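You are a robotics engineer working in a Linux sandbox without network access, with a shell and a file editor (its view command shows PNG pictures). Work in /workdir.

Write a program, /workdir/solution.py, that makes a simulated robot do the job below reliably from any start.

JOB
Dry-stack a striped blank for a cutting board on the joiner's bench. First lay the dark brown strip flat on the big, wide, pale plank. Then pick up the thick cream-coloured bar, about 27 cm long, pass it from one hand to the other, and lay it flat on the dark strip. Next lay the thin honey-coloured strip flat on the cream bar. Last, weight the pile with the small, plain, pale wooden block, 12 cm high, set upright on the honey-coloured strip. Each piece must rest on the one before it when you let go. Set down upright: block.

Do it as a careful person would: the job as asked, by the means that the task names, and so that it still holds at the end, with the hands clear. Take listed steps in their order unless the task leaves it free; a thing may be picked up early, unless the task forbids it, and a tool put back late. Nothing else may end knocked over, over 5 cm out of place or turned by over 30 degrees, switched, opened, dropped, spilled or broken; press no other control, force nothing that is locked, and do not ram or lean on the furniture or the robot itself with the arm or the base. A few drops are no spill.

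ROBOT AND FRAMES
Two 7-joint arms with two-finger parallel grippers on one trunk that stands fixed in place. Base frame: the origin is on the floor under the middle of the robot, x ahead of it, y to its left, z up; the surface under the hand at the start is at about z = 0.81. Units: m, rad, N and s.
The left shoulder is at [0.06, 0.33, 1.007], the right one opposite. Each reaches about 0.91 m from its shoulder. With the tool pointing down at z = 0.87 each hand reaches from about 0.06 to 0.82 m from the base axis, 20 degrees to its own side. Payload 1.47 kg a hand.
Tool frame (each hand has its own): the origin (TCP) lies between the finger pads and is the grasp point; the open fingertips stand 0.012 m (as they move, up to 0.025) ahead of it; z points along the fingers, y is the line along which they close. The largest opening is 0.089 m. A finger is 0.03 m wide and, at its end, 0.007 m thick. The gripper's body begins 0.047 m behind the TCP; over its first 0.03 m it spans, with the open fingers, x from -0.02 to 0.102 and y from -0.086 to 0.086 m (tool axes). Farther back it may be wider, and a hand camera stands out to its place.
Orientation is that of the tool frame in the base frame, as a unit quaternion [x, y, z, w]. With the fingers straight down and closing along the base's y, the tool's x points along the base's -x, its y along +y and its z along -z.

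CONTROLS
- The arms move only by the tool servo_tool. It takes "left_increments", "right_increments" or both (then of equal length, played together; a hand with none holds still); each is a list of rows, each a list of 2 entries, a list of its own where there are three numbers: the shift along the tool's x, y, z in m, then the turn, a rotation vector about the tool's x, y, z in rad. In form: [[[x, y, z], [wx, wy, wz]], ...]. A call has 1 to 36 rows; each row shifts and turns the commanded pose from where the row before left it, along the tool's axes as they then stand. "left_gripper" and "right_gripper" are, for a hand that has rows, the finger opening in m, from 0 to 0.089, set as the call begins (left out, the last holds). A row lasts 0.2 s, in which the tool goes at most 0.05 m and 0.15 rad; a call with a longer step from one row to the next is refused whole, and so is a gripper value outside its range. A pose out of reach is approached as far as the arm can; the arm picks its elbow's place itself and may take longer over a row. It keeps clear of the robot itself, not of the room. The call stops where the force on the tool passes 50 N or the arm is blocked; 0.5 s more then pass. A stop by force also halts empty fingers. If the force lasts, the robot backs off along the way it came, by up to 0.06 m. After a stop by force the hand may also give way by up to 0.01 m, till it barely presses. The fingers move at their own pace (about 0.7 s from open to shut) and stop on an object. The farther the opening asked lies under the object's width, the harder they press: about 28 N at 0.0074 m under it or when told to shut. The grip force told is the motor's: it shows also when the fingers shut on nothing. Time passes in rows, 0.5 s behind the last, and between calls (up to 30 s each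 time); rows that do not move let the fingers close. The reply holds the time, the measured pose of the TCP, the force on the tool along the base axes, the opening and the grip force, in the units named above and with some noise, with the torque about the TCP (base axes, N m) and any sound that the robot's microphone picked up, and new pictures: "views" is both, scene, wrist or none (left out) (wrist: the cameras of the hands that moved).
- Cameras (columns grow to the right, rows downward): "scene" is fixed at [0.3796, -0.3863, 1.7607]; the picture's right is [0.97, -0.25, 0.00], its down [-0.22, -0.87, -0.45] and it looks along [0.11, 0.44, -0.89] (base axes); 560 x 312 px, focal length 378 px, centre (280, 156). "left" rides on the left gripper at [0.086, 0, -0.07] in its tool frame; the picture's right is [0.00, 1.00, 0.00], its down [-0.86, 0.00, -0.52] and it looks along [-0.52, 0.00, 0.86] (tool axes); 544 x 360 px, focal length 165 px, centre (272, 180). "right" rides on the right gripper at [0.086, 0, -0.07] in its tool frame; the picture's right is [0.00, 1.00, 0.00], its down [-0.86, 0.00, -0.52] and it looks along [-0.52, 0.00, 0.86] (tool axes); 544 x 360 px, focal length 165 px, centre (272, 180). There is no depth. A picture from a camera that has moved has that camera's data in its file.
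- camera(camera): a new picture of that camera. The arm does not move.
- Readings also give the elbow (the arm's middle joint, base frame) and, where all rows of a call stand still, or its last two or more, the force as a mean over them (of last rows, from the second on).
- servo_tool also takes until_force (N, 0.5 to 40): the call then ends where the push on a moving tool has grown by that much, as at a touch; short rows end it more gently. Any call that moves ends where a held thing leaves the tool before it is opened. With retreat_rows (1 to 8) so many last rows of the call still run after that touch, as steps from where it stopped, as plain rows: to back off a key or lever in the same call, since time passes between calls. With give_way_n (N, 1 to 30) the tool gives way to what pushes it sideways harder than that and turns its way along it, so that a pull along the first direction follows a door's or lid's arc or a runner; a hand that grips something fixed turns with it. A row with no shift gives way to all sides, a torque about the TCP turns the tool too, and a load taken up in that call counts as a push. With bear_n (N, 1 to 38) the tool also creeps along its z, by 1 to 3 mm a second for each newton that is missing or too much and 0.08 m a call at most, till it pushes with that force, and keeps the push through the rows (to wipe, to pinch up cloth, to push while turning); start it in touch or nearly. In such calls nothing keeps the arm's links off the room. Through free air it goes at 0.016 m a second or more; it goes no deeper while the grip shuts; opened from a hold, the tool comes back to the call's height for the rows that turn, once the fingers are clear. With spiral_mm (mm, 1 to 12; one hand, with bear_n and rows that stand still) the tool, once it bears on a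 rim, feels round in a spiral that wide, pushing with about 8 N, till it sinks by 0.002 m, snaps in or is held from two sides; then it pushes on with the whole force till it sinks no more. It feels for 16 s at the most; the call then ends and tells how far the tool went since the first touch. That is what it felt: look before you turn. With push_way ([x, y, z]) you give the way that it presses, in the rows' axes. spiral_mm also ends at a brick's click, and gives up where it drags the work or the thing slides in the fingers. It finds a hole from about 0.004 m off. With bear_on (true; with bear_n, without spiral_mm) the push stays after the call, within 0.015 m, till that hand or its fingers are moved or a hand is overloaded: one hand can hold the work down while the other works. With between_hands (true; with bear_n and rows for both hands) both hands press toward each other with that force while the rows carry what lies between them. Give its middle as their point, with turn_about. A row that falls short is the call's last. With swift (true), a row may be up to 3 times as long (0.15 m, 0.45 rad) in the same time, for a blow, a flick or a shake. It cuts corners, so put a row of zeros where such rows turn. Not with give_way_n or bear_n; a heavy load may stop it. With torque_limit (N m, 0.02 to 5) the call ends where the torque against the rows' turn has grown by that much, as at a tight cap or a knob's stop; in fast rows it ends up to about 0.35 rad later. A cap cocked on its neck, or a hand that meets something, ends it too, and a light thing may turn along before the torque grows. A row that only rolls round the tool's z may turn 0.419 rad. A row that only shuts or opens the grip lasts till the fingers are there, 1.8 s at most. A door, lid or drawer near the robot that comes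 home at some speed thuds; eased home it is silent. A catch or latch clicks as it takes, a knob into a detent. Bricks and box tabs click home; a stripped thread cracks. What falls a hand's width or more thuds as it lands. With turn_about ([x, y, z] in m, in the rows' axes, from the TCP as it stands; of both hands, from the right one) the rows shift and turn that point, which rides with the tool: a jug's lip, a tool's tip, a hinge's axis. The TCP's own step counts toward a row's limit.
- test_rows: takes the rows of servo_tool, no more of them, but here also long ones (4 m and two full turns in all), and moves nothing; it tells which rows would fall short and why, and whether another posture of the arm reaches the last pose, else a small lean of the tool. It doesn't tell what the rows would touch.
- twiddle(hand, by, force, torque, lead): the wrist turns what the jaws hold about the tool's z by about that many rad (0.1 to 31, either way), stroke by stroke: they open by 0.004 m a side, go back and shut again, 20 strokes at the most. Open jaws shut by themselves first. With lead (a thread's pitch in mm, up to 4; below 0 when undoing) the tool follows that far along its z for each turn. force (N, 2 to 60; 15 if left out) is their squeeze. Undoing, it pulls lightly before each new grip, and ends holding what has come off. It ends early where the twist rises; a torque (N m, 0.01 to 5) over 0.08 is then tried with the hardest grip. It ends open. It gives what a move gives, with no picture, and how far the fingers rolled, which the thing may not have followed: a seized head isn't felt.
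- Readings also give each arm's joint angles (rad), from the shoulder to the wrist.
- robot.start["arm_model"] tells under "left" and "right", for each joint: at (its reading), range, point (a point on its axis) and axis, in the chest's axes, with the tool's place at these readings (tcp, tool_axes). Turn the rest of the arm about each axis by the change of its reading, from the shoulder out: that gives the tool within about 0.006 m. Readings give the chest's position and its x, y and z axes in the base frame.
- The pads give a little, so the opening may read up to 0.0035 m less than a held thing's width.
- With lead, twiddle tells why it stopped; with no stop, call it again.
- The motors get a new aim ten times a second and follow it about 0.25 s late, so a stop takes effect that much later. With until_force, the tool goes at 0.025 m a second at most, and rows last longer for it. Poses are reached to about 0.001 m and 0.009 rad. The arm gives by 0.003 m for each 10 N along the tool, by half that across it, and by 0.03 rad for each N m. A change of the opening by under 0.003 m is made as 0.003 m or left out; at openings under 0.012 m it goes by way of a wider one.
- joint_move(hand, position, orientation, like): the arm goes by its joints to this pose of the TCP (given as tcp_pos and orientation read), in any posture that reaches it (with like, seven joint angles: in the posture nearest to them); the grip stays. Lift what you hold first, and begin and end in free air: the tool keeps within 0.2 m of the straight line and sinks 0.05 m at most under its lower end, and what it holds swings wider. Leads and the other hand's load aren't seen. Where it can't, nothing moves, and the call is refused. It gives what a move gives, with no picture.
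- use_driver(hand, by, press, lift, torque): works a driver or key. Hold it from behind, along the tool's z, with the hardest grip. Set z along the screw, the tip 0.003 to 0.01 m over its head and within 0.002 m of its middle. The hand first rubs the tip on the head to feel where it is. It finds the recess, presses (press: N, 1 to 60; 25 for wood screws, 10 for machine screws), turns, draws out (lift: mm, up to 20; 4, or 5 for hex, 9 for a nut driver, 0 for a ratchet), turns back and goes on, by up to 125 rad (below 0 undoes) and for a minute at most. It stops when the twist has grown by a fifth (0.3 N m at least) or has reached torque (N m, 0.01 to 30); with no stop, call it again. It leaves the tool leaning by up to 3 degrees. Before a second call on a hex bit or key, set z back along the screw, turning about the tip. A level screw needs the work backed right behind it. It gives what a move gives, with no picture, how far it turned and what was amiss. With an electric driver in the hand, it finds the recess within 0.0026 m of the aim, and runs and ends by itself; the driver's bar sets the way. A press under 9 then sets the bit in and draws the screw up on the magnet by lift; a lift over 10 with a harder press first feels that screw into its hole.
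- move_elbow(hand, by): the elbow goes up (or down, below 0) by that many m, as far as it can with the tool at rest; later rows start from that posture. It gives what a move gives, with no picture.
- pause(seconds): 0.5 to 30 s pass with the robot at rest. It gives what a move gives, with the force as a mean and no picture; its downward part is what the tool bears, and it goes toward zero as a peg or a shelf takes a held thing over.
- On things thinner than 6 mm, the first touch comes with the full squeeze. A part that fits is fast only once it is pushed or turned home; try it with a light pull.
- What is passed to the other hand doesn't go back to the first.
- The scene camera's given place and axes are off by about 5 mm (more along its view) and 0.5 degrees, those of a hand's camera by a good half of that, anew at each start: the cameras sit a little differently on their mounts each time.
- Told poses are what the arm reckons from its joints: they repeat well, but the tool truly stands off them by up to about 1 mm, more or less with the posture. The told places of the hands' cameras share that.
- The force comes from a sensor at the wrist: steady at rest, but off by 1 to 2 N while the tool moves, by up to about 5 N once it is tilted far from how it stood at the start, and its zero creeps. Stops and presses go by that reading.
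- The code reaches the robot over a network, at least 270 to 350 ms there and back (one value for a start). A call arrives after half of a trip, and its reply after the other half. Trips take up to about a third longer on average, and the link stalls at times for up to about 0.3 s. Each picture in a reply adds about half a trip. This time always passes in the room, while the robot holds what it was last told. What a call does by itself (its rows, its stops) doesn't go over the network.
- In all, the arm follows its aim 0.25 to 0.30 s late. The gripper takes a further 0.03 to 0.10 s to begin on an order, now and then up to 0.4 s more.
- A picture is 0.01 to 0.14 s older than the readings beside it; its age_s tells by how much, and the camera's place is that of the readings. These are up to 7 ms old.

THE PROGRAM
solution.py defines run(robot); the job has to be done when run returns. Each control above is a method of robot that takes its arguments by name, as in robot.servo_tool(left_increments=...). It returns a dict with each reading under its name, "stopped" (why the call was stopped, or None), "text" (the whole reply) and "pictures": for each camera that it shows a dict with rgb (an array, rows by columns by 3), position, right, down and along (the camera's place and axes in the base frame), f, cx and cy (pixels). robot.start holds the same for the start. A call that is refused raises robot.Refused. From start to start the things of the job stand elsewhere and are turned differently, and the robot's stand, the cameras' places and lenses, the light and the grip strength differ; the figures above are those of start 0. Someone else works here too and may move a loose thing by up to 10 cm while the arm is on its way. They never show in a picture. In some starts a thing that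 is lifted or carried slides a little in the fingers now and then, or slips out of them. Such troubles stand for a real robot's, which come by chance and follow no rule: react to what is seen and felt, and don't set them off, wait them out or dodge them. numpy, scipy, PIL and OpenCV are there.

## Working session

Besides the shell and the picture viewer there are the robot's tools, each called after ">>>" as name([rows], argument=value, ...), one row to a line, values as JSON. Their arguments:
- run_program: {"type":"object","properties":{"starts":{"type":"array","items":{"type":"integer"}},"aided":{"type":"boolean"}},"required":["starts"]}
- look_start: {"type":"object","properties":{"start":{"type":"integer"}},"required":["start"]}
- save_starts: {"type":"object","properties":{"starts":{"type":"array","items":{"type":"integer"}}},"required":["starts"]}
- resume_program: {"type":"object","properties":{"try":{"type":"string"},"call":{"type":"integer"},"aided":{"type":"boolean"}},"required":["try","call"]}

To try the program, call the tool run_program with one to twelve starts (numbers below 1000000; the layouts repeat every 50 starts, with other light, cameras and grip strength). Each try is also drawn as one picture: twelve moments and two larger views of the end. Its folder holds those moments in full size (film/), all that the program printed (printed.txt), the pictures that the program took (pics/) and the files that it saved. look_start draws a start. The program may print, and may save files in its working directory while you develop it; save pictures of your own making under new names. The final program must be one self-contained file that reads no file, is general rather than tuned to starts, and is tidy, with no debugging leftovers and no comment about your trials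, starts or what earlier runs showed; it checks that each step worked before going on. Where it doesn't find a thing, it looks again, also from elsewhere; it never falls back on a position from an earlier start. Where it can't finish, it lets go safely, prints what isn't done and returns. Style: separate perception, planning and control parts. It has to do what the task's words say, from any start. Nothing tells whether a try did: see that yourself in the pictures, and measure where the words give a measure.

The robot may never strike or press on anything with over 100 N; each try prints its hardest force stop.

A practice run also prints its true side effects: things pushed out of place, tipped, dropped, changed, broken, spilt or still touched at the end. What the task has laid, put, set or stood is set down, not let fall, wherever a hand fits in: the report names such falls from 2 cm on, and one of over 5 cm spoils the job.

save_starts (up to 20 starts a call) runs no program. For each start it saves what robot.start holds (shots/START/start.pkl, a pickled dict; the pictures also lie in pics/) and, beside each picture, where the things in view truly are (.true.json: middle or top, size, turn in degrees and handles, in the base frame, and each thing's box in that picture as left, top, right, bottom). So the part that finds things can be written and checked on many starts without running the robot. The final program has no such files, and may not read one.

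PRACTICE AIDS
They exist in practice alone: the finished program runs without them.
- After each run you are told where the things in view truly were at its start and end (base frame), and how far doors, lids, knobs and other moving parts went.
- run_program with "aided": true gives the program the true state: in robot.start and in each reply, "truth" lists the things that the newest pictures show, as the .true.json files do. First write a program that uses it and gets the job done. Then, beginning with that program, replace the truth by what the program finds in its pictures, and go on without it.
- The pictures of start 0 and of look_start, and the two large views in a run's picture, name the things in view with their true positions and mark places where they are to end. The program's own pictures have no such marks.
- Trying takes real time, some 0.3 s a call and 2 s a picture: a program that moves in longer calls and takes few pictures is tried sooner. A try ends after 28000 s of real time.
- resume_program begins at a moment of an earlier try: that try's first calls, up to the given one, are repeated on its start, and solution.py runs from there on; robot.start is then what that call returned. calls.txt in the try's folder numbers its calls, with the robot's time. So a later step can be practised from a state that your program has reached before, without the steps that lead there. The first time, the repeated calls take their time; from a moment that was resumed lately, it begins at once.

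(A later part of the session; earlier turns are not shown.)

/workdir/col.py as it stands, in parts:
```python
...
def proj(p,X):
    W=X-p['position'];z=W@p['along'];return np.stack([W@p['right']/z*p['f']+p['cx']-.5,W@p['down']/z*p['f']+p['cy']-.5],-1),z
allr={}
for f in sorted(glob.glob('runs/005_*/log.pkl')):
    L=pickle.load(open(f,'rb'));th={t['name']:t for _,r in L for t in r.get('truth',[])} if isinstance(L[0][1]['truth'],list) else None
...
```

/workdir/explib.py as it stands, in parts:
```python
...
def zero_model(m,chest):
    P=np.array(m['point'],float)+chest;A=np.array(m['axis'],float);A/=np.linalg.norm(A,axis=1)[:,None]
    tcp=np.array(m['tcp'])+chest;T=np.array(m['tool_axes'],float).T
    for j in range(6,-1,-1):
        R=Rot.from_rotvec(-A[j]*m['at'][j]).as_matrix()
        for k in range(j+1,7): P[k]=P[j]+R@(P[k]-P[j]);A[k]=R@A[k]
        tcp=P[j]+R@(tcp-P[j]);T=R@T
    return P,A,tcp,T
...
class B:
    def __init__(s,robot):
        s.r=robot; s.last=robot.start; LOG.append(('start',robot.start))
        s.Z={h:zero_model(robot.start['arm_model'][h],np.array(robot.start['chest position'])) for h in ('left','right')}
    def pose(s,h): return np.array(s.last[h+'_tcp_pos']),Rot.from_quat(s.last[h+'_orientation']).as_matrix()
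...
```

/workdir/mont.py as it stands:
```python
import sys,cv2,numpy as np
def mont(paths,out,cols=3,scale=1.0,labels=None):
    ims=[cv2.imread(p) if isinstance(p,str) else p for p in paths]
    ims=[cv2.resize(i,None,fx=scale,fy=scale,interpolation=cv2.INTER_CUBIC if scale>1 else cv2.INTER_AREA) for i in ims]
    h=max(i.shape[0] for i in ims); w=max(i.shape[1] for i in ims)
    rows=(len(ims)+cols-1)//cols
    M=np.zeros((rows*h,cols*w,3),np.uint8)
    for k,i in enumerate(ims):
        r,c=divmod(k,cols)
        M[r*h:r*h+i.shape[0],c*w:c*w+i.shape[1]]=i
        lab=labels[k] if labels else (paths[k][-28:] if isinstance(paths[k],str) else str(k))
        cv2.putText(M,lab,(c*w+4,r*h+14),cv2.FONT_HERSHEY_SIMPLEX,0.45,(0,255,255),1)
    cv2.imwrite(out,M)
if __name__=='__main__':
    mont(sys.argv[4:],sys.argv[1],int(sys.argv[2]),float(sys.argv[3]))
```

```bash
mkdir -p /workdir/src; cd /workdir; cat > src/00_head.py <<'E'
"""Dry-stack a cutting-board blank: dark strip, cream bar, honey strip, block.

The file has five parts:
  geometry    poses, boxes and the shape of the arms
  perception  finds the pieces and the clutter in the pictures of the hand cameras
  planning    chooses grasps and paths by simulating the arms
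  control     drives the robot
  job         the steps in their order, each checked before the next
"""
from dataclasses import dataclass, replace
from itertools import product

import cv2
import numpy as np
from scipy import ndimage
from scipy.spatial.transform import Rotation

HANDS = ("left", "right")
SIDE = {"left": 1.0, "right": -1.0}
OTHER = {"left": "right", "right": "left"}
UP = np.array([0.0, 0.0, 1.0])
WIDE_OPEN = 0.089

BENCH_Z = 0.81
BENCH_AREA = ((0.14, 1.00), (-0.62, 0.80))      # x and y range that is searched and mapped
RACK_X, RACK_Z = 0.585, 1.16                    # all beyond and above this is left to the timber rack


@dataclass(frozen=True)
class Piece:
    """A wooden cuboid. `tint` is its colour against the plank: log brightness, red/green, green/blue."""
    name: str
    size: tuple
    tint: tuple
    tint_spread: tuple


PLANK = Piece("plank", (0.66, 0.20, 0.020), (0.0, 0.0, 0.0), (0.35, 0.04, 0.04))
WALNUT = Piece("dark strip", (0.28, 0.05, 0.014), (-0.85, 0.185, 0.035), (0.30, 0.045, 0.05))
BAR = Piece("cream bar", (0.27, 0.06, 0.022), (0.0, 0.0, 0.0), (0.40, 0.04, 0.04))
OAK = Piece("honey strip", (0.24, 0.05, 0.014), (-0.35, 0.13, 0.19), (0.50, 0.045, 0.055))
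BLOCK = Piece("block", (0.07, 0.04, 0.120), (-0.20, 0.075, 0.02), (0.90, 0.05, 0.05))
PILE = (PLANK, WALNUT, BAR, OAK, BLOCK)         # from the bottom up; the last size of each ends vertical


class Trouble(Exception):
    """A step went wrong in a way that a fresh look and another try may mend."""


E
cat > src/10_geometry.py <<'E'
# ======================================================================================
# Geometry. Poses are 4 x 4 matrices; most functions also take stacks of them.
# ======================================================================================

def pose_of(position=(0.0, 0.0, 0.0), rotation=np.eye(3)):
    position, rotation = np.asarray(position, float), np.asarray(rotation, float)
    pose = np.zeros(np.broadcast_shapes(position.shape[:-1], rotation.shape[:-2]) + (4, 4))
    pose[..., :3, :3], pose[..., :3, 3], pose[..., 3, 3] = rotation, position, 1.0
    return pose


def transposed(matrix):
    return np.swapaxes(matrix, -1, -2)


def inverse(pose):
    rotation = transposed(pose[..., :3, :3])
    return pose_of(-(rotation @ pose[..., :3, 3:])[..., 0], rotation)


def transform(pose, points):
    return points @ transposed(pose[..., :3, :3]) + pose[..., None, :3, 3]


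def turn(vector):
    """Rotation matrices of rotation vectors."""
    vector = np.asarray(vector, float)
    return Rotation.from_rotvec(vector.reshape(-1, 3)).as_matrix().reshape(vector.shape[:-1] + (3, 3))


def turn_vector(rotation):
    """Rotation vectors of rotation matrices."""
    return Rotation.from_matrix(rotation.reshape(-1, 3, 3)).as_rotvec().reshape(rotation.shape[:-1])


def yaw_turn(angle):
    return turn(np.multiply.outer(angle, UP))


def shifted(pose, shift):
    return pose_of(pose[..., :3, 3] + shift, pose[..., :3, :3])


def twisted(pose, twist):
    """The pose shifted and turned about its own origin, both in the base frame's axes."""
    return pose_of(pose[:3, 3] + twist[..., :3], turn(twist[..., 3:]) @ pose[:3, :3])


def unit(vectors):
    return vectors / np.maximum(np.linalg.norm(vectors, axis=-1, keepdims=True), 1e-9)


def tool_rotation(heading, lean, spin):
    """Fingers leaning from straight down towards `heading`; spin 0 has the camera under them (degrees)."""
    heading, lean, spin = np.radians([heading, lean, spin])
    return yaw_turn(heading) @ turn([0.0, np.pi - lean, 0.0]) @ yaw_turn(-spin)


@dataclass(frozen=True, eq=False)
class Box:
    """A piece at a pose."""
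    piece: Piece
    pose: np.ndarray

    @property
    def centre(self):
        return self.pose[:3, 3]

    @property
    def axes(self):
        return self.pose[:3, :3]

    @property
    def half(self):
        return np.array(self.piece.size) / 2

    @property
    def vertical(self):
        """Index of the axis that is nearest to the vertical."""
        return int(np.argmax(np.abs(self.axes[2])))

    @property
    def tilt(self):
        """Angle from the attitude that the piece has in the pile."""
        return np.arccos(min(1.0, abs(self.axes[2, 2])))

    @property
    def bottom(self):
        return self.centre[2] - np.abs(self.axes[2]) @ self.half

    @property
    def top(self):
        return self.centre[2] + np.abs(self.axes[2]) @ self.half

    def at(self, pose):
        return replace(self, pose=pose)

    def distance(self, points):
        """Signed distance of points from the surface."""
        beyond = np.abs((points - self.centre) @ self.axes) - self.half
        return np.linalg.norm(np.maximum(beyond, 0.0), axis=-1) + np.minimum(beyond.max(axis=-1), 0.0)

    def hides(self, eye, points):
        """Whether the box lies between `eye` and each point."""
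        origin, way = (eye - self.centre) @ self.axes, (points - eye) @ self.axes
        way = np.where(np.abs(way) < 1e-9, 1e-9, way)
        near, far = (-self.half - origin) / way, (self.half - origin) / way
        enters, leaves = np.minimum(near, far).max(axis=-1), np.maximum(near, far).min(axis=-1)
        return (enters < leaves) & (leaves > 0.0) & (enters < 0.99)

    def edge_points(self, spacing, margin=0.0):
        """Points on the twelve edges in the box's frame, and the index of the axis each edge follows."""
        points, follows = [], []
        for axis in range(3):
            reach = self.half[axis] - margin
            steps = np.linspace(-reach, reach, max(2, int(2 * reach / spacing) + 1))
            for signs in product((-1, 1), repeat=2):
                edge = np.tile(np.insert(signs, axis, 0) * self.half, (len(steps), 1))
                edge[:, axis] = steps
                points.append(edge)
                follows += [axis] * len(steps)
        return np.concatenate(points), np.array(follows)


def finger_advance(opening):
    """How far the linkage has carried the fingers forward from where they stand when wide open."""
    sideways = 0.0355 - (WIDE_OPEN - np.asarray(opening)) / 2
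    return np.sqrt(0.055 ** 2 - sideways ** 2) - 0.042


def fingertip_depth(opening):
    return 0.012 + finger_advance(opening)


def hand_spheres(opening):
    """The hand as rows of x, y, z, radius in the tool frame; the first FINGER_SPHERES are the blades."""
    gap, ahead = opening / 2, finger_advance(opening)
    blades = [(x, gap + radius, z + ahead, radius) for x in (-0.011, 0.0, 0.011)
              for z, radius in ((0.0085, 0.0036), (-0.004, 0.0045), (-0.018, 0.0055))]
    links = [(0.0, gap + 0.014, ahead - 0.036, 0.015), (0.0, gap + 0.027, ahead - 0.052, 0.016),
             (0.0, 0.045, -0.078, 0.026), (0.0, 0.018, -0.070, 0.023), (0.0, 0.025, -0.110, 0.036)]
    middle = [(0.086, 0.0, -0.072, 0.024), (0.055, 0.0, -0.110, 0.020), (0.0, 0.0, -0.145, 0.041),
              (-0.048, 0.0, -0.120, 0.027), (-0.048, 0.0, -0.160, 0.027), (0.0, 0.0, -0.195, 0.043),
              (0.0, 0.0, -0.257, 0.050)]
    mirror = np.array([1, -1, 1, 1])
    return np.concatenate([blades, blades * mirror, links, links * mirror, middle])


FINGER_SPHERES = 18


class Arm:
    """Kinematics and bulk of one arm, for whole stacks of joint vectors."""

    # Link, then x, y, z from the shoulder with all joints of the left arm at zero, then radius.
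    BULK = np.array([
        (2, 0.052, 0.000, 0.293, 0.060), (3, 0.052, -0.050, 0.293, 0.052), (3, -0.025, -0.020, 0.340, 0.057),
        (3, -0.025, 0.000, 0.410, 0.050), (3, -0.025, 0.000, 0.470, 0.048), (4, -0.025, 0.025, 0.510, 0.045),
        (4, -0.025, 0.055, 0.555, 0.038), (4, -0.025, 0.060, 0.595, 0.038), (4, -0.025, 0.050, 0.635, 0.044),
        (5, -0.025, -0.020, 0.635, 0.048), (5, -0.065, -0.010, 0.650, 0.050)])

    def __init__(self, hand, start):
        model = start["arm_model"][hand]
        chest = pose_of(start["chest position"], np.transpose(start["chest axes"]))
        self.points = transform(chest, np.array(model["point"], float))
        self.axes = unit(np.array(model["axis"], float) @ chest[:3, :3].T)
        self.tool = chest @ pose_of(model["tcp"], Rotation.from_matrix(np.transpose(model["tool_axes"])).as_matrix())
        self.at, self.limits = np.array(model["at"]), np.array(model["range"])
        self.shoulder = self.points[0]
        self.bulk_links = self.BULK[:, 0].astype(int)
        at_zero = self.shoulder + self.BULK[:, 1:4] * (1.0, SIDE[hand], 1.0)
        self.bulk = transform(inverse(self.links(np.zeros(7))[self.bulk_links]), at_zero[:, None])
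        self.column = [(*self.shoulder[:2], self.shoulder[2] + z, 0.075) for z in (-0.18, -0.09, 0.0)]

    def links(self, joints):
        """How each link has moved from where the model has it."""
        turns = turn((joints - self.at)[..., None] * self.axes)
        links = pose_of(self.points - (turns @ self.points[..., None])[..., 0], turns)
        for k in range(1, 7):
            links[..., k, :, :] = links[..., k - 1, :, :] @ links[..., k, :, :]
        return links

    def tool_pose(self, joints):
        return self.links(joints)[..., 6, :, :] @ self.tool

    def spheres(self, joints):
        """Rows of x, y, z, radius from the elbow to the wrist."""
        centres = transform(self.links(joints)[..., self.bulk_links, :, :], self.bulk)[..., 0, :]
        return np.concatenate([centres, np.broadcast_to(self.BULK[:, 4:], centres.shape[:-1] + (1,))], axis=-1)

    def follow(self, joints, targets):
        """Joints after a small step to the target poses with least joint motion, and the miss in metres."""
        for _ in range(3):
            links = self.links(joints)
            tool = links[:, 6] @ self.tool
            spin = targets[:, :3, :3] @ transposed(tool[:, :3, :3])
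            error = np.concatenate([targets[:, :3, 3] - tool[:, :3, 3],
                                    (spin - transposed(spin))[:, (2, 0, 1), (1, 2, 0)] / 2], axis=1)
            axes = (links[..., :3, :3] @ self.axes[..., None])[..., 0]
            levers = tool[:, None, :3, 3] - transform(links, self.points[:, None])[:, :, 0]
            columns = np.concatenate([np.cross(axes, levers), axes], axis=2)
            step = columns @ np.linalg.solve(transposed(columns) @ columns + 2e-5 * np.eye(6), error[..., None])
            joints = joints + np.clip(step[..., 0], -0.5, 0.5)
        return joints, np.linalg.norm(error * (1, 1, 1, 0.2, 0.2, 0.2), axis=1)


def placed_spheres(pose, spheres):
    """Rows of x, y, z, radius carried from a pose's frame into the base frame."""
    centres = transform(pose, spheres[..., :3])
    return np.concatenate([centres, np.broadcast_to(spheres[..., 3:], centres.shape[:-1] + (1,))], axis=-1)


E
cat > src/20_perception.py <<'E'
# ======================================================================================
# Perception. Pieces are found by the outline and tint of their top face, then fitted by all
# their edges. The same fit corrects the camera mounts. Clutter comes from stereo.
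# ======================================================================================

CHANNEL_WEIGHTS = np.float32([1.0, 2.5, 2.5])
ON_A_SURFACE = np.eye(6)[[0, 1, 5]] * np.array([[0.02], [0.02], [0.2]])       # twists, scaled to their spread
IN_ANY_POSE = np.diag([0.02, 0.02, 0.01, 0.1, 0.1, 0.2])
MOUNT_SPREAD = np.diag([0.003, 0.003, 0.004, 0.005, 0.005, 0.005])


def lookup(image, pixels):
    """Bilinear samples of an image at an array of (column, row)."""
    flat = np.clip(pixels, -10, 1e4).astype(np.float32).reshape(-1, 2)
    padded = np.pad(flat, ((0, 256 - len(flat) % 256), (0, 0))).reshape(-1, 256, 2)
    values = cv2.remap(image, padded, None, cv2.INTER_LINEAR).reshape((-1,) + image.shape[2:])
    return values[:len(flat)].reshape(pixels.shape[:-1] + image.shape[2:])


def edge_tensor(colour):
    """Per pixel the xx, xy, yy of the colour gradient, scaled so that any clear edge peaks near one."""
    dx, dy = (cv2.Sobel(colour * CHANNEL_WEIGHTS, cv2.CV_32F, *order, scale=1 / 8) for order in ((1, 0), (0, 1)))
    tensor = np.dstack([(dx * dx).sum(axis=2), (dx * dy).sum(axis=2), (dy * dy).sum(axis=2)])
    strongest = cv2.dilate(np.sqrt(tensor[..., 0] + tensor[..., 2]), np.ones((5, 5), np.uint8))
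    return tensor / (strongest[..., None] + 0.025) ** 2


def edge_strength(tensor, normals):
    """How strongly an edge runs across each normal, less what runs along it."""
    x, y = normals[..., 0], normals[..., 1]
    across = tensor[..., 0] * x * x + 2 * tensor[..., 1] * x * y + tensor[..., 2] * y * y
    along = tensor[..., 0] + tensor[..., 2] - across
    return np.maximum(np.sqrt(np.maximum(across, 0.0)) - np.sqrt(np.maximum(along, 0.0)), 0.0)


class Camera:
    """What is learnt about one hand camera: how it really sits, and how it shows the plank's colour."""

    def __init__(self):
        self.mount = np.zeros(6)
        self.white = np.zeros(3, np.float32)


class View:
    """One picture, with the robot masked out of it."""

    def __init__(self, camera, picture, tool, opening, other_arm):
        self.camera = camera
        self.told = pose_of(picture["position"], Rotation.from_matrix(
            np.column_stack([picture[axis] for axis in ("right", "down", "along")])).as_matrix())
        self.f, self.middle = picture["f"], np.array([picture["cx"], picture["cy"]]) - 0.5
        logs = np.log(cv2.GaussianBlur(picture["rgb"].astype(np.float32), (0, 0), 0.7) + 4.0)
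        self.colour = np.dstack([logs.mean(axis=2), logs[..., 0] - logs[..., 1], logs[..., 1] - logs[..., 2]])
        self.edges = edge_tensor(self.colour)
        self.clear = self._without_robot(tool, opening, other_arm)

    @property
    def pose(self):
        return self.told @ twisted(np.eye(4), self.camera.mount)

    @property
    def eye(self):
        return self.pose[:3, 3]

    def rays(self):
        """Per pixel the way it looks in the base frame, one unit deep."""
        rows, columns = np.indices(self.colour.shape[:2])
        local = np.dstack([(np.dstack([columns, rows]) - self.middle) / self.f, np.ones(rows.shape)])
        return local @ self.pose[:3, :3].T

    def project(self, points):
        pose = self.pose
        local = (points - pose[:3, 3]) @ pose[:3, :3]
        depth = np.maximum(local[..., 2], 1e-3)
        return local[..., :2] / depth[..., None] * self.f + self.middle, depth

    def shows(self, points, others=()):
        """Whether each point is in the picture, with neither the robot nor another piece before it."""
        seen = lookup(self.clear, self.project(points)[0]) > 0.99
        for box in others:
            seen &= ~box.hides(self.eye, points)
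        return seen

    def likeness(self, piece, pixels):
        """How well the colour at these pixels fits the piece, from 0 to 1. Shade deepens every tint."""
        off = lookup(self.colour, pixels) - self.camera.white - np.float32(piece.tint)
        off[..., 1:] += 0.06 * off[..., :1]
        return np.exp(-0.5 * ((off / np.float32(piece.tint_spread)) ** 2).sum(axis=-1))

    def _without_robot(self, tool, opening, other_arm):
        clear = np.zeros(self.colour.shape[:2], np.uint8)
        clear[2:-2, 2:-2] = 1
        gap, ahead = opening / 2, finger_advance(opening)
        blade = [(gap, 0.012), (gap + 0.007, 0.012), (gap, -0.034), (gap + 0.016, -0.030)]
        link = [(gap, -0.034), (gap + 0.020, -0.026), (gap + 0.040, -0.048), (gap + 0.030, -0.066), (0.012, -0.066)]
        parts = [[(x, side * y, z + ahead) for x in (-0.016, 0.016) for y, z in outline]
                 for side in (-1, 1) for outline in (blade, link)]
        parts.append(list(product((-0.02, 0.02), (-0.045, 0.045), (-0.044, -0.08))))
        for corners in parts:
            pixels = self.project(transform(tool, np.array(corners)))[0]
            cv2.fillConvexPoly(clear, cv2.convexHull(np.round(pixels).astype(np.int32)), 0)
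        ways = unit(self.rays()).astype(np.float32)
        for *centre, radius in other_arm:
            towards = centre - self.eye
            clear[ways @ towards.astype(np.float32) > np.sqrt(max(towards @ towards - radius ** 2, 0.0))] = 0
        return cv2.erode(clear, np.ones((9, 9), np.uint8)).astype(np.float32)


def balance_white(views):
    """Take the palest wide patch on the front of the bench, the plank, as each camera's reference colour."""
    x, y = np.meshgrid(np.arange(0.25, 0.62, 0.005), np.arange(-0.2, 0.6, 0.005))
    points = np.dstack([x, y, np.full(x.shape, BENCH_Z + PLANK.size[2])]).reshape(-1, 3)
    for camera in {view.camera for view in views}:
        colours = np.concatenate([lookup(view.colour, view.project(points[view.shows(points)])[0])
                                  for view in views if view.camera is camera])
        camera.white = np.median(colours[colours[:, 0] > np.percentile(colours[:, 0], 65)], axis=0)


@dataclass
class Outline:
    """Points on those edges of a box that one view shows, with the edges' normals in the picture."""
    local: np.ndarray
    follows: np.ndarray
    normals: np.ndarray

    @classmethod
    def of(cls, box, view, others):
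        local, follows = box.edge_points(0.008, margin=0.003)
        eye = (view.eye - box.centre) @ box.axes
        facing = (np.sign(local) * (eye - local) > 0.002) & (np.arange(3) != follows[:, None])
        points = transform(box.pose, local)
        keep = facing.any(axis=1) & view.shows(points, others)
        points, follows = points[keep], follows[keep]
        along = unit(view.project(points + 0.001 * box.axes.T[follows])[0] - view.project(points)[0])
        return cls(local[keep], follows, along[:, ::-1] * (1, -1))

    def strength(self, view, poses):
        """Edge strength at each point, for one pose of the box or a stack of them."""
        return edge_strength(lookup(view.edges, view.project(transform(poses, self.local))[0]), self.normals)


def edge_misses(box, view, others, reach):
    """Where the pictured edges lie off the box's: points, pixel gradients, misses in pixels, weights."""
    outline = Outline.of(box, view, others)
    points = transform(box.pose, outline.local)
    pixels, depth = view.project(points)
    radius = np.maximum(reach * view.f / depth, 1.5)[:, None]
    offsets = radius * np.linspace(-1.5, 1.5, 25)
    normals = outline.normals[:, None]
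    strength = edge_strength(lookup(view.edges, pixels[:, None] + offsets[..., None] * normals), normals)
    peaks = (strength[:, 1:-1] >= strength[:, :-2]) & (strength[:, 1:-1] >= strength[:, 2:])
    merit = np.pad(peaks, ((0, 0), (1, 1))) * strength * np.exp(-(offsets / radius) ** 2)
    best = merit.argmax(axis=1)[:, None]
    around = strength ** 4 * (np.abs(offsets - np.take_along_axis(offsets, best, 1)) < 1.2) + 1e-12
    misses = (around * offsets).sum(axis=1) / around.sum(axis=1)
    slant = ((pixels - view.middle) * outline.normals).sum(axis=1)
    gradients = np.column_stack([view.f * outline.normals, -slant]) / depth[:, None] @ view.pose[:3, :3].T
    return points, gradients, misses, merit.max(axis=1, initial=0.0) ** 2


def fit_edges(boxes, views, freedom, others=(), reaches=(0.006, 0.004, 0.003, 0.002, 0.002), cameras=()):
    """Move the boxes by the twists in `freedom`, and the mounts of `cameras`, till their edges fit."""
    size = len(freedom)
    shared = len(boxes) * size
    values = np.zeros(shared + 6 * len(cameras))
    fitted = list(boxes)
    for reach in reaches:
        normal, pull = np.eye(len(values)), -values
        for (k, box), view in product(enumerate(fitted), views):
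            around = [*others, *fitted[:k], *fitted[k + 1:]]
            points, gradients, misses, weights = edge_misses(box, view, around, reach)
            rows = np.zeros((len(points), len(values)))
            rows[:, k * size:(k + 1) * size] = np.hstack(
                [gradients, np.cross(points - box.centre, gradients)]) @ freedom.T
            if view.camera in cameras:
                first, axes = shared + 6 * cameras.index(view.camera), view.pose[:3, :3]
                rows[:, first:first + 6] = -np.hstack(
                    [gradients @ axes, np.cross(points - view.eye, gradients) @ axes]) @ MOUNT_SPREAD
            normal += 0.5 * (rows.T * weights) @ rows
            pull = pull + 0.5 * (rows.T * weights) @ misses
        values = values + np.linalg.solve(normal, pull)
        fitted = [box.at(twisted(box.pose, values[k * size:(k + 1) * size] @ freedom)) for k, box in enumerate(boxes)]
        for camera, mount in zip(cameras, values[shared:].reshape(-1, 6)):
            camera.mount = mount @ MOUNT_SPREAD
    return fitted


@dataclass(frozen=True)
class Evidence:
    """How well pictures bear out a box: mean edge strength, fit of tint, share of its top rim in view."""
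    edges: float
    tint: float
    seen: float

    @property
    def score(self):
        return self.edges * min(1.0, 0.3 + self.tint) * min(1.0, 0.5 + self.seen)


def weigh(box, views, others=()):
    rim, _ = box.edge_points(0.01)
    rim = rim[rim[:, box.vertical] * box.axes[2, box.vertical] > box.half[box.vertical] * 0.9]
    inside = rim * np.where(np.arange(3) == box.vertical, 1.0, 0.6)
    rim, inside = transform(box.pose, rim), transform(box.pose, inside)
    strengths, tints, seen = [], [], np.zeros(len(rim), bool)
    for view in views:
        strengths.append(Outline.of(box, view, others).strength(view, box.pose))
        tints.append(view.likeness(box.piece, view.project(inside[view.shows(inside, others)])[0]))
        seen |= view.shows(rim, others)
    strengths, tints = np.concatenate(strengths), np.concatenate(tints)
    return Evidence(strengths.sum() / (len(strengths) + 3), tints.sum() / (len(tints) + 1), seen.mean())


def top_face_candidates(piece, attitude, floor, views, area, others, count):
    """The likeliest boxes for a piece that rests in `attitude` at height `floor` within `area`."""
    step, headings = 0.004, np.radians(np.arange(0.0, 180.0, 3.0))
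    length, width, height = np.abs(attitude) @ piece.size
    x, y = np.meshgrid(*(np.arange(low, high, step) for low, high in area))
    points = np.dstack([x, y, np.full(x.shape, floor + height)])
    tensor, tint, looks = np.zeros(x.shape + (3,), np.float32), np.zeros(x.shape, np.float32), 0.0
    for view in views:
        pixels, depth = view.project(points)
        weight = (view.shows(points, others) * np.minimum(1.0, 0.3 / depth)).astype(np.float32)
        tensor += weight[..., None] * edge_tensor(lookup(view.colour, pixels))
        tint += weight * view.likeness(piece, pixels)
        looks = looks + weight
    tensor, tint, seen = tensor / (looks[..., None] + 1e-6), tint / (looks + 1e-6), np.float32(looks > 0)

    def mean_under(mask, image):
        kernel = np.float32(mask / mask.sum())
        total, share = (cv2.filter2D(layer, -1, kernel, borderType=cv2.BORDER_CONSTANT) for layer in (image, seen))
        return total / (share + 0.25)

    span = int(np.hypot(length, width) / 2 / step) + 5
    offsets = np.dstack(np.meshgrid(*[np.arange(-span, span + 1) * step] * 2))
    scores = []
    for heading in headings:
        along, across = yaw_turn(heading).T[:2, :2]
        past_end, past_side = np.abs(offsets @ along) - length / 2, np.abs(offsets @ across) - width / 2
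        past = np.maximum(past_end, past_side)
        sides, ends = (np.maximum(1 - np.abs(edge) / step, 0) * (past < step) for edge in (past_side, past_end))
        scores.append(mean_under(sides, np.float32(edge_strength(tensor, across)))
                      + 0.6 * mean_under(ends, np.float32(edge_strength(tensor, along)))
                      + 0.6 * mean_under(past < -step, tint)
                      - 0.3 * mean_under((past > step) & (past < 4 * step), tint))
    best, heading = np.max(scores, axis=0), headings[np.argmax(scores, axis=0)]
    peaks = np.flatnonzero(best == ndimage.maximum_filter(best, size=7))
    return [Box(piece, pose_of((x.flat[k], y.flat[k], floor + height / 2), yaw_turn(heading.flat[k]) @ attitude))
            for k in peaks[np.argsort(-best.flat[peaks])[:count]]]


E
cat > devlib.py <<'E'
import glob,pickle,importlib,types,sys,numpy as np,cv2
from scipy.spatial.transform import Rotation
def load():
    m=types.ModuleType('S');sys.modules['S']=m
    src=''.join(open(f).read() for f in sorted(glob.glob('/workdir/src/*.py')))
    open('/workdir/all_src.py','w').write(src)
    exec(compile(src,'/workdir/all_src.py','exec'),m.__dict__);return m
S=load()
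NAMES={'maple plank':S.PLANK,'walnut strip':S.WALNUT,'maple offcut':S.BAR,'oak strip':S.OAK,'beech block':S.BLOCK}
def true_boxes(things):
    o={}
    for t in things:
        if t['name'] in NAMES:
            p=NAMES[t['name']];o[p]=S.Box(p,S.pose_of(t['centre'],S.yaw_turn(np.radians(t['yaw']+(90 if p is S.BLOCK else 0)))))
    return o
def tool(r,h): return S.pose_of(r[h+'_tcp_pos'],Rotation.from_quat(r[h+'_orientation']).as_matrix())
def views_of(L,start=True):
    st=L[0][1];arms={h:S.Arm(h,st) for h in S.HANDS};cams={h:S.Camera() for h in S.HANDS};V=[]
    for tag,r in L[0 if start else 1:]:
        for h in S.HANDS:
            if h in r.get('pictures',{}):
                o=S.OTHER[h]
                sp=np.concatenate([arms[o].spheres(np.array(r[o+'_joint angles'])),S.placed_spheres(tool(r,o),S.hand_spheres(r[o+'_opening']))])
                v=S.View(cams[h],r['pictures'][h],tool(r,h),r[h+'_opening'],sp);v.rgb=r['pictures'][h]['rgb'];v.hand=h;V.append(v)
    return V,cams
def draw(v,boxes,k=1.0,mask=True,others=True):
    im=cv2.resize(v.rgb[:,:,::-1].copy(),None,fx=k,fy=k,interpolation=cv2.INTER_CUBIC)
    if mask:
        c,_=cv2.findContours(cv2.resize((v.clear>.5).astype(np.uint8),im.shape[1::-1]),cv2.RETR_LIST,cv2.CHAIN_APPROX_SIMPLE);cv2.drawContours(im,c,-1,(255,100,0),1)
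    for b in boxes:
        o=S.Outline.of(b,v,[x for x in boxes if x is not b and x.piece is not b.piece])
        for u in v.project(S.transform(b.pose,o.local))[0]: cv2.circle(im,tuple(np.round(((u+.5)*k-.5)*16).astype(int)),12,(0,255,0),-1,cv2.LINE_AA,4)
    return im
def err(b,t):
    a=np.degrees(np.arctan2(b.axes[1,0],b.axes[0,0])-np.arctan2(t.axes[1,0],t.axes[0,0]));a=(a+90)%180-90
    return '(%5.1f %5.1f %4.1f)'%(*((b.centre-t.centre)[:2]*1e3),a)
E
cat > t_find.py <<'E'
from devlib import *
import time
from mont import mont
T=[]
for f in sorted(glob.glob('runs/005_*/log.pkl')):
    L=pickle.load(open(f,'rb'));tb=true_boxes([t for _,r in L for t in r['truth']])
    t0=time.time();V,cams=views_of(L,False);S.balance_white(V)
    found=[];o=f[9:16]
    for p in S.PILE:
        C=S.top_face_candidates(p,np.eye(3),S.BENCH_Z,V,S.BENCH_AREA,found,4)
        C=[S.fit_edges([c],V,S.ON_A_SURFACE,found,reaches=(.006,.004,.003))[0] for c in C]
        E=[S.weigh(c,V,found) for c in C];k=np.argsort([-e.score for e in E])
        far=[E[j].score for j in k if np.linalg.norm(C[j].centre-tb[p].centre)>0.012]
        found.append(C[k[0]]);o+=f' {err(C[k[0]],tb[p])}#{k[0]} {E[k[0]].score:.2f}/{max(far,default=0):.2f}'
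    print(o,'%.1fs'%(time.time()-t0));t0=time.time()
    fit=S.fit_edges(found,V,S.ON_A_SURFACE,reaches=(.008,.007,.006,.005,.004,.003,.002,.002,.002),cameras=list(cams.values()))
    print('   cal ',*[err(b,tb[b.piece])+'   %.2f %.2f'%(S.weigh(b,V,[x for x in fit if x is not b]).edges,S.weigh(b,V,[x for x in fit if x is not b]).tint) for b in fit],'%.1fs'%(time.time()-t0))
    print('   ',[np.round(c.mount*1e3,1).tolist() for c in cams.values()],[np.round(c.white,2) for c in cams.values()])
    pickle.dump(([b.pose for b in fit],[c.mount for c in cams.values()]),open(f.replace('log.pkl','fit.pkl'),'wb'))
    if 'start30' in f or 'start0' in f: T+=[draw(V[i],fit,1.5) for i in (5,11)]
mont(T,'v/a.png',2,1)
E
python3 t_find.py
```

```text
Still running in the background as job /tmp/bash_jobs.1000/1eeb5f007eb7 (pid 1833).
```

View /workdir/v/a.png

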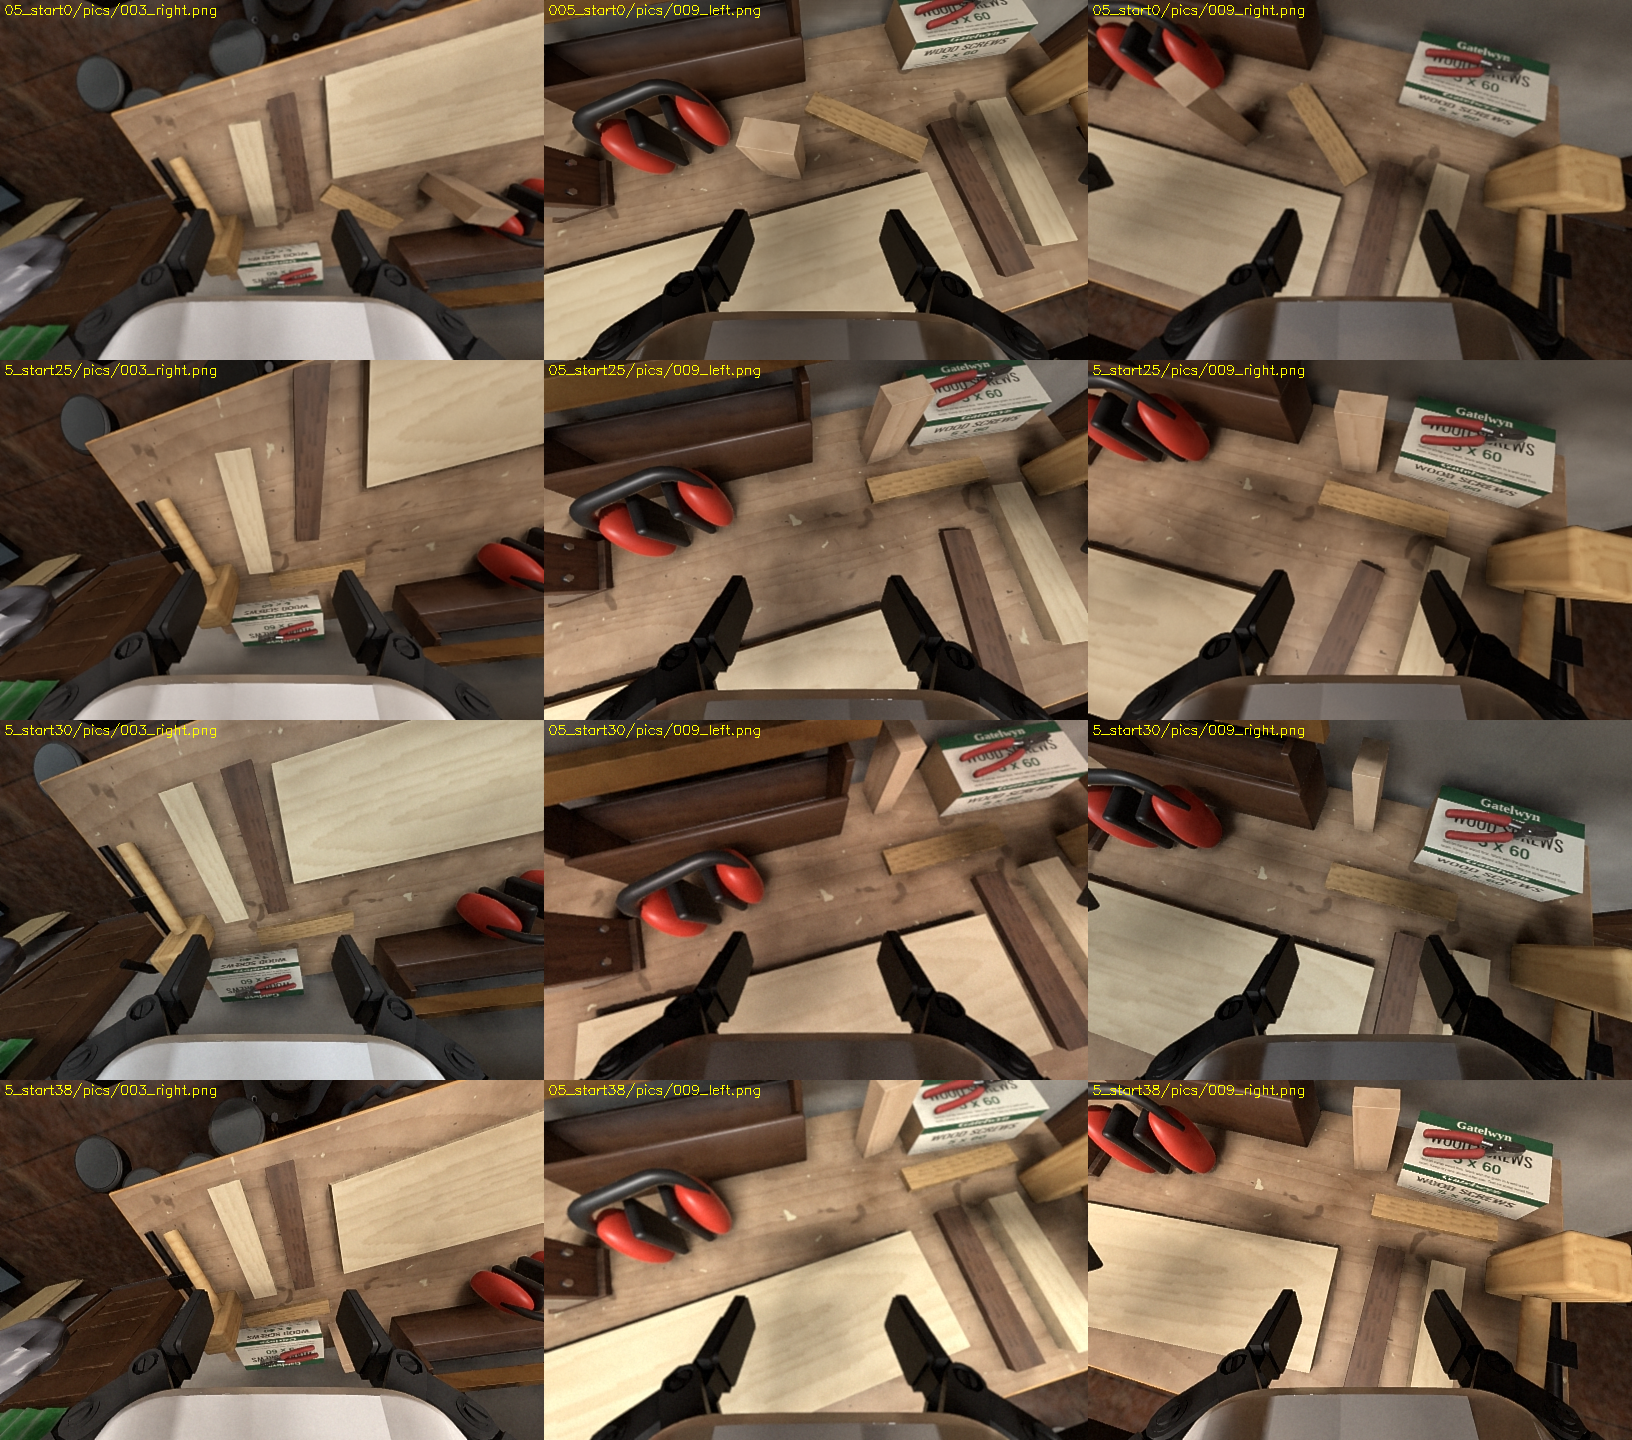

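```bash
cd /workdir; cat /tmp/bash_jobs.1000/1eeb5f007eb7/stdout | head -30; top -bn1 | head -12; ls runs/005_*/fit.pkl | wc -l
```

```text
top - 21:14:05 up  1:05,  0 users,  load average: 1.00, 0.89, 0.50
Tasks: 83 total, 2 running, 81 sleep, 0 d-sleep, 0 stopped, 0 zombie
%Cpu(s): 52.4 us,  0.0 sy,  0.0 ni, 47.6 id,  0.0 wa,  0.0 hi,  0.0 si,  0.0 st 
MiB Mem :   3984.7 total,   3579.6 free,    462.3 used,    130.4 buff/cache     
MiB Swap:      0.0 total,      0.0 free,      0.0 used.   3522.4 avail Mem 

  PID USER      PR  NI    VIRT    RES    SHR S  %CPU  %MEM     TIME+ COMMAND
 1841 agent     20   0  727964 272572  51840 R  98.1   6.7   9:51.88 python3.13
  435 root      20   0   23904  18192   5560 S   4.9   0.4   0:28.61 python3.13
    1 root      10 -10   61668  10980   9164 S   0.0   0.3   0:07.66 process_a+
    2 root      20   0       0      0      0 S   0.0   0.0   0:00.00 kthreadd
    3 root      20   0       0      0      0 S   0.0   0.0   0:00.00 pool_work+
9
```

```bash
cd /workdir; kill -- -$(cat /tmp/bash_jobs.1000/1eeb5f007eb7/pid); sed 's/runs\/005_\*/runs\/005_start30/' t_find.py > t_find1.py; python3 -u -m cProfile -s tottime t_find1.py | cut -c1-260 | head -22
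```

```text
start30 (  0.4   0.1  0.5)#0 0.49/0.41 (  5.4   0.9 -0.2)#0 0.49/0.44 (  4.4   1.3 -0.1)#0 0.50/0.43 ( -0.2   0.6  0.1)#0 0.35/0.25 (  0.9   0.8 -0.6)#2 0.46/0.22 57.1s
   cal  (  0.5   0.7  0.2)   0.67 0.92 (  1.5   1.8  0.2)   0.54 0.71 (  1.7   2.0  0.1)   0.54 0.94 (  0.6   2.2  0.4)   0.47 0.86 (  0.9   1.9  0.1)   0.50 0.74 2.1s
    [[-0.4, -0.5, 1.5, -1.8, 2.1, 1.5], [-0.1, -2.2, -0.7, 3.8, 0.8, -5.2]] [array([5.25, 0.15, 0.2 ], dtype=float32), array([5.21, 0.07, 0.17], dtype=float32)]
         2768363 function calls (2753437 primitive calls) in 60.035 seconds

   Ordered by: internal time

   ncalls  tottime  percall  cumtime  percall filename:lineno(function)
     2400   46.687    0.019   46.687    0.019 {filter2D}
    29407    2.479    0.000    2.479    0.000 {method 'reduce' of 'numpy.ufunc' objects}
     2220    1.120    0.001    1.120    0.001 all_src.py:289(edge_strength)
     6640    0.902    0.000    2.344    0.000 all_src.py:152(hides)
     1385    0.699    0.001    0.699    0.001 {method 'argmax' of 'numpy.ndarray' objects}
     7804    0.580    0.000    0.966    0.000 all_src.py:332(project)
     4534    0.510    0.000    0.510    0.000 {remap}
    19457    0.332    0.000    0.378    0.000 all_src.py:74(turn)
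    19920    0.299    0.000    0.739    0.000 _function_base_impl.py:5473(insert)
        5    0.289    0.058   53.164   10.633 all_src.py:475(top_face_candidates)
     1200    0.284    0.000   47.040    0.039 all_src.py:490(mean_under)
     1260    0.269    0.000    3.534    0.003 all_src.py:403(edge_misses)
     1660    0.241    0.000    1.554    0.001 all_src.py:160(edge_points)
      420    0.230    0.001    0.592    0.001 all_src.py:345(likeness)
```

```bash
cd /workdir; python3 - <<'E'
s=open('src/20_perception.py').read()
a=s.index("    def mean_under(mask, image):");b=s.index("    best, heading = np.max")
s=s[:a]+'''    span = int(np.hypot(length, width) / 2 / step) + 5
    shape = [fft.next_fast_len(max(size + span, 2 * span + 1), real=True) for size in seen.shape]

    def spectrum(image):
        return fft.rfft2(np.float32(image), shape)

    def mean_under(mask, image_spectrum):
        """The mean of an image over the seen part of a symmetric mask, wherever that is laid."""
        kernel = spectrum(mask / mask.sum())
        total, share = (np.roll(fft.irfft2(layer * kernel, shape), (-span, -span), (0, 1))[:len(x), :x.shape[1]]
                        for layer in (image_spectrum, seen_spectrum))
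        return total / (share + 0.25)

    seen_spectrum, tint_spectrum = spectrum(seen), spectrum(tint)
    offsets = np.dstack(np.meshgrid(*[np.arange(-span, span + 1) * step] * 2))
    scores = []
    for heading in headings:
        along, across = np.float32(yaw_turn(heading).T[:2, :2])
        past_end, past_side = np.abs(offsets @ along) - length / 2, np.abs(offsets @ across) - width / 2
        past = np.maximum(past_end, past_side)
        sides, ends = (np.maximum(1 - np.abs(edge) / step, 0) * (past < step) for edge in (past_side, past_end))
        scores.append(mean_under(sides, spectrum(edge_strength(tensor, across)))
                      + 0.6 * mean_under(ends, spectrum(edge_strength(tensor, along)))
                      + 0.6 * mean_under(past < -step, tint_spectrum)
                      - 0.3 * mean_under((past > step) & (past < 4 * step), tint_spectrum))
'''+s[b:]
s=s.replace('''    strengths, tints, seen = [], [], np.zeros(len(rim), bool)
    for view in views:
        strengths.append(Outline.of(box, view, others).strength(view, box.pose))
''','''    sums, counts, tints, seen = np.zeros(3), np.zeros(3), [], np.zeros(len(rim), bool)
    for view in views:
        outline = Outline.of(box, view, others)
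        sums += np.bincount(outline.follows, outline.strength(view, box.pose), 3)
        counts += np.bincount(outline.follows, minlength=3)
''').replace('''    strengths, tints = np.concatenate(strengths), np.concatenate(tints)
    return Evidence(strengths.sum() / (len(strengths) + 3), tints.sum() / (len(tints) + 1), seen.mean())
''','''    tints, shares = np.concatenate(tints), np.sqrt(counts)       # short edges must not be outvoted by long ones
    return Evidence(shares @ (sums / (counts + 1)) / (shares.sum() + 1e-9), tints.sum() / (len(tints) + 1), seen.mean())
''')
open('src/20_perception.py','w').write(s)
E
sed -i 's/from scipy import ndimage/from scipy import fft, ndimage/' src/00_head.py; timeout 500 python3 -u t_find.py | sed 's/, dtype=float32//g;s/array//g'
```

```text
start0/ ( -0.8   1.0 -0.0)#0 0.41/0.30 ( -2.2  -1.0 -0.1)#0 0.41/0.33 ( -1.8  -0.5  0.4)#0 0.41/0.39 ( -0.5  -2.7 -0.4)#0 0.45/0.19 (  0.1 -10.3  1.5)#1 0.30/0.28 10.0s
   cal  ( -0.7  -0.6 -0.1)   0.64 0.91 ( -0.7  -0.7 -0.1)   0.53 0.70 ( -1.0  -0.8  0.3)   0.57 0.84 ( -1.3  -0.4 -0.0)   0.50 0.92 ( -0.7   0.2  1.5)   0.47 0.94 1.6s
    [[0.1, 2.1, 1.1, 3.1, -1.8, -2.5], [-2.2, 1.8, -7.5, 2.7, 5.7, -9.0]] [([5.2 , 0.1 , 0.21]), ([5.18, 0.12, 0.2 ])]
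start10 (  4.0   1.6  0.6)#0 0.42/0.34 (  1.0   3.1 -0.0)#0 0.37/0.28 ( 54.3 671.3 89.2)#2 0.30/0.30 (  0.6   3.6 -0.2)#0 0.45/0.22 (-416.2 488.7  1.2)#0 0.16/0.16 10.2s
   cal  (  0.9  -0.7  0.2)   0.61 0.93 (  2.0  -0.9  0.1)   0.50 0.59 ( 53.3 671.1 89.4)   0.34 0.92 (  1.7  -0.2 -0.3)   0.52 0.92 (-419.1 489.9  0.3)   0.16 0.84 1.5s
    [[-1.2, -0.2, -3.3, -1.0, -0.2, -5.2], [3.1, 0.6, 6.0, -2.6, -7.3, -4.4]] [([5.15, 0.09, 0.2 ]), ([5.04, 0.13, 0.21])]
start15 (  1.4  -1.4  0.3)#0 0.49/0.37 ( -0.3  -1.2 -0.2)#0 0.41/0.31 ( -1.0  -0.2 -0.0)#0 0.50/0.36 ( -1.8   0.5  0.1)#0 0.37/0.14 (  0.9  -1.1  1.5)#2 0.26/0.15 9.7s
   cal  ( -0.5  -1.1  0.0)   0.64 0.89 ( -0.6  -0.4 -0.1)   0.49 0.69 ( -0.6  -0.5  0.1)   0.58 0.94 ( -1.6  -0.2  0.3)   0.45 0.92 ( -1.1  -0.5  0.4)   0.39 0.90 1.6s
    [[2.5, 1.7, 1.4, 8.1, -0.6, -1.9], [-1.3, 2.8, -1.8, 2.7, 1.3, -2.0]] [([5.22, 0.15, 0.24]), ([5.2 , 0.12, 0.21])]
start2/ (  3.7  -0.4 -1.0)#0 0.45/0.35 (  2.2   1.0 -0.4)#0 0.39/0.35 (  0.4   2.0 -0.3)#0 0.46/0.35 ( -1.5   0.1 -0.3)#0 0.37/0.20 (  1.2  -3.0 -1.2)#0 0.31/0.22 9.0s
   cal  (  1.3   0.8 -0.5)   0.63 0.93 ( -0.4   0.4 -0.2)   0.51 0.66 ( -0.3   0.3 -0.1)   0.53 0.91 ( -0.2   0.0  0.0)   0.47 0.88 (  1.2   0.2 -0.5)   0.49 0.94 1.6s
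    [[0.9, -4.4, 0.3, -2.9, -0.2, 2.7], [-1.5, 2.4, -4.2, 3.0, 1.4, 0.4]] [([5.15, 0.12, 0.2 ]), ([5.05, 0.12, 0.2 ])]
start21 (  0.5  -1.0  0.3)#0 0.45/0.40 (  1.8   0.4  0.2)#0 0.36/0.28 (  1.9   2.4  0.3)#0 0.39/0.34 ( -2.5  -1.9  0.3)#0 0.39/0.30 (-358.9 601.0 -36.9)#1 0.27/0.27 10.5s
   cal  (  0.6  -0.3  0.1)   0.62 0.92 (  0.9   0.1  0.1)   0.56 0.72 (  0.8   0.4  0.1)   0.55 0.87 (  0.2   0.5  0.3)   0.52 0.93 (-360.8 603.0 -37.0)   0.27 0.83 1.6s
    [[-0.1, -0.2, 1.0, 4.1, 5.2, 2.0], [-1.9, 1.3, -5.2, 1.7, 0.4, 4.8]] [([5.25, 0.12, 0.22]), ([5.19, 0.09, 0.2 ])]
start25 (  1.6   1.1  0.1)#0 0.41/0.33 (  0.5  -1.8  0.4)#0 0.39/0.23 ( -2.8  -0.9  0.2)#0 0.43/0.35 (  0.0  -0.0 -0.8)#0 0.34/0.17 (-445.2 689.4 89.7)#1 0.20/0.20 9.0s
   cal  (  0.6   0.2  0.2)   0.58 0.94 ( -0.0  -0.1  0.1)   0.52 0.63 (  0.1  -0.4  0.1)   0.55 0.90 ( -0.3  -0.2  0.2)   0.45 0.92 (-446.8 681.5 88.3)   0.17 0.64 1.6s
    [[0.0, -1.7, 4.3, 4.9, 2.0, -1.5], [0.9, 2.5, 2.1, 3.8, 0.5, -2.5]] [([5.15, 0.1 , 0.19]), ([5.08, 0.13, 0.21])]
start27 (  4.5  -1.7  0.9)#0 0.37/0.28 (-52.5 690.0 -1.3)#1 0.26/0.26 ( -1.0  -3.5 -0.4)#0 0.46/0.31 ( -0.9   2.4 -0.4)#0 0.38/0.21 ( -0.8   2.1  0.6)#2 0.31/0.16 8.6s
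   cal  (  3.6  -1.3  1.0)   0.44 0.91 (-53.6 689.2 -1.2)   0.46 0.21 (  0.2  -0.3 -0.0)   0.52 0.88 (  0.4   0.2 -0.3)   0.51 0.81 (  0.4   0.3  0.2)   0.51 0.90 1.4s
    [[-1.1, 0.8, -1.4, 2.1, 1.3, -3.7], [1.3, -1.3, -0.5, -0.4, 9.1, -5.1]] [([5.25, 0.1 , 0.19]), ([5.07, 0.17, 0.23])]
start28 (  3.5   0.3  0.6)#0 0.38/0.29 (  2.8   2.9 -0.1)#0 0.35/0.30 (  1.4   4.3  0.3)#0 0.38/0.36 ( -0.1   1.2  0.0)#0 0.46/0.37 ( -4.0  -0.5  0.4)#0 0.34/0.19 8.9s
   cal  (  0.1  -0.6  0.1)   0.61 0.95 ( -0.2  -0.2  0.0)   0.54 0.64 (  0.2  -0.2  0.1)   0.58 0.94 (  0.1  -0.3  0.2)   0.55 0.92 ( -0.7  -0.2  0.7)   0.48 0.95 1.5s
    [[-1.1, -1.1, -2.9, -0.4, 3.0, -2.2], [-1.4, 1.2, -5.5, -3.6, -7.8, -0.6]] [([5.25, 0.14, 0.23]), ([5.21, 0.12, 0.21])]
start30 (  0.4   0.1  0.5)#0 0.47/0.36 (  5.4   0.9 -0.2)#0 0.45/0.36 (  4.4   1.3 -0.1)#0 0.47/0.34 ( -0.2   0.6  0.1)#0 0.35/0.21 (  0.9   0.8 -0.6)#2 0.42/0.24 9.3s
   cal  (  0.5   0.7  0.2)   0.64 0.92 (  1.5   1.8  0.2)   0.50 0.71 (  1.7   2.0  0.1)   0.52 0.94 (  0.6   2.2  0.4)   0.45 0.86 (  0.9   1.9  0.1)   0.47 0.74 1.5s
    [[-0.4, -0.5, 1.5, -1.8, 2.1, 1.5], [-0.1, -2.2, -0.7, 3.8, 0.8, -5.2]] [([5.25, 0.15, 0.2 ]), ([5.21, 0.07, 0.17])]
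start38 (  0.0   2.2  0.1)#0 0.44/0.38 ( -0.5  -4.8  0.3)#0 0.35/0.26 (-94.9 708.9 -86.1)#3 0.34/0.34 (  0.7  -6.4 -0.1)#0 0.37/0.13 (  0.1  -2.6 -0.8)#0 0.41/0.28 10.4s
   cal  (  1.3  -0.5 -0.0)   0.61 0.91 (  0.5   0.1 -0.3)   0.52 0.69 (-92.6 704.1 -86.1)   0.35 0.97 (  0.1  -0.9 -0.2)   0.47 0.91 (  0.5  -1.2 -0.8)   0.51 0.94 1.7s
    [[-2.6, -0.7, 5.9, 1.2, 4.2, 2.9], [-1.8, 0.4, -0.9, 1.1, 0.7, 1.2]] [([5.31, 0.09, 0.2 ]), ([5.29, 0.13, 0.22])]
start5/ (  1.7   2.6 -0.1)#0 0.50/0.40 (  3.0   0.7 -0.5)#0 0.31/0.24 (-87.3 718.4 86.0)#2 0.37/0.37 ( -1.9  -3.4 -0.2)#0 0.38/0.19 ( -5.2  -1.4  2.4)#0 0.24/0.22 10.6s
   cal  (  1.9   0.4 -0.4)   0.62 0.90 ( -0.1   1.1 -0.5)   0.50 0.74 (-86.1 718.0 85.7)   0.40 0.94 ( -0.8  -0.3 -0.2)   0.47 0.92 ( -0.6  -1.0  0.8)   0.46 0.95 1.9s
    [[0.8, 0.9, -2.9, 0.5, -7.2, 1.8], [1.4, -0.7, -5.1, 1.6, 3.7, -0.1]] [([5.24, 0.07, 0.2 ]), ([5.35, 0.13, 0.23])]
start7/ (  1.0  -1.7  0.6)#0 0.36/0.28 (  1.8   7.2 -0.3)#0 0.29/0.24 (  0.5   1.8  0.3)#0 0.35/0.26 (  1.0  -0.7 -0.2)#1 0.31/0.25 (-225.1 584.0 -61.4)#0 0.20/0.20 9.5s
   cal  ( -0.7  -1.0  0.2)   0.60 0.93 ( -0.7  -0.5  0.1)   0.54 0.64 (  0.2  -0.4  0.1)   0.55 0.87 ( -1.1  -0.2  0.3)   0.42 0.70 (-229.6 594.2 -64.2)   0.29 0.85 1.5s
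    [[0.9, 1.6, -5.6, -5.9, -0.8, -6.9], [-0.5, 1.7, -4.1, -0.9, 2.8, -9.3]] [([5.27, 0.1 , 0.21]), ([5.14, 0.12, 0.22])]
```

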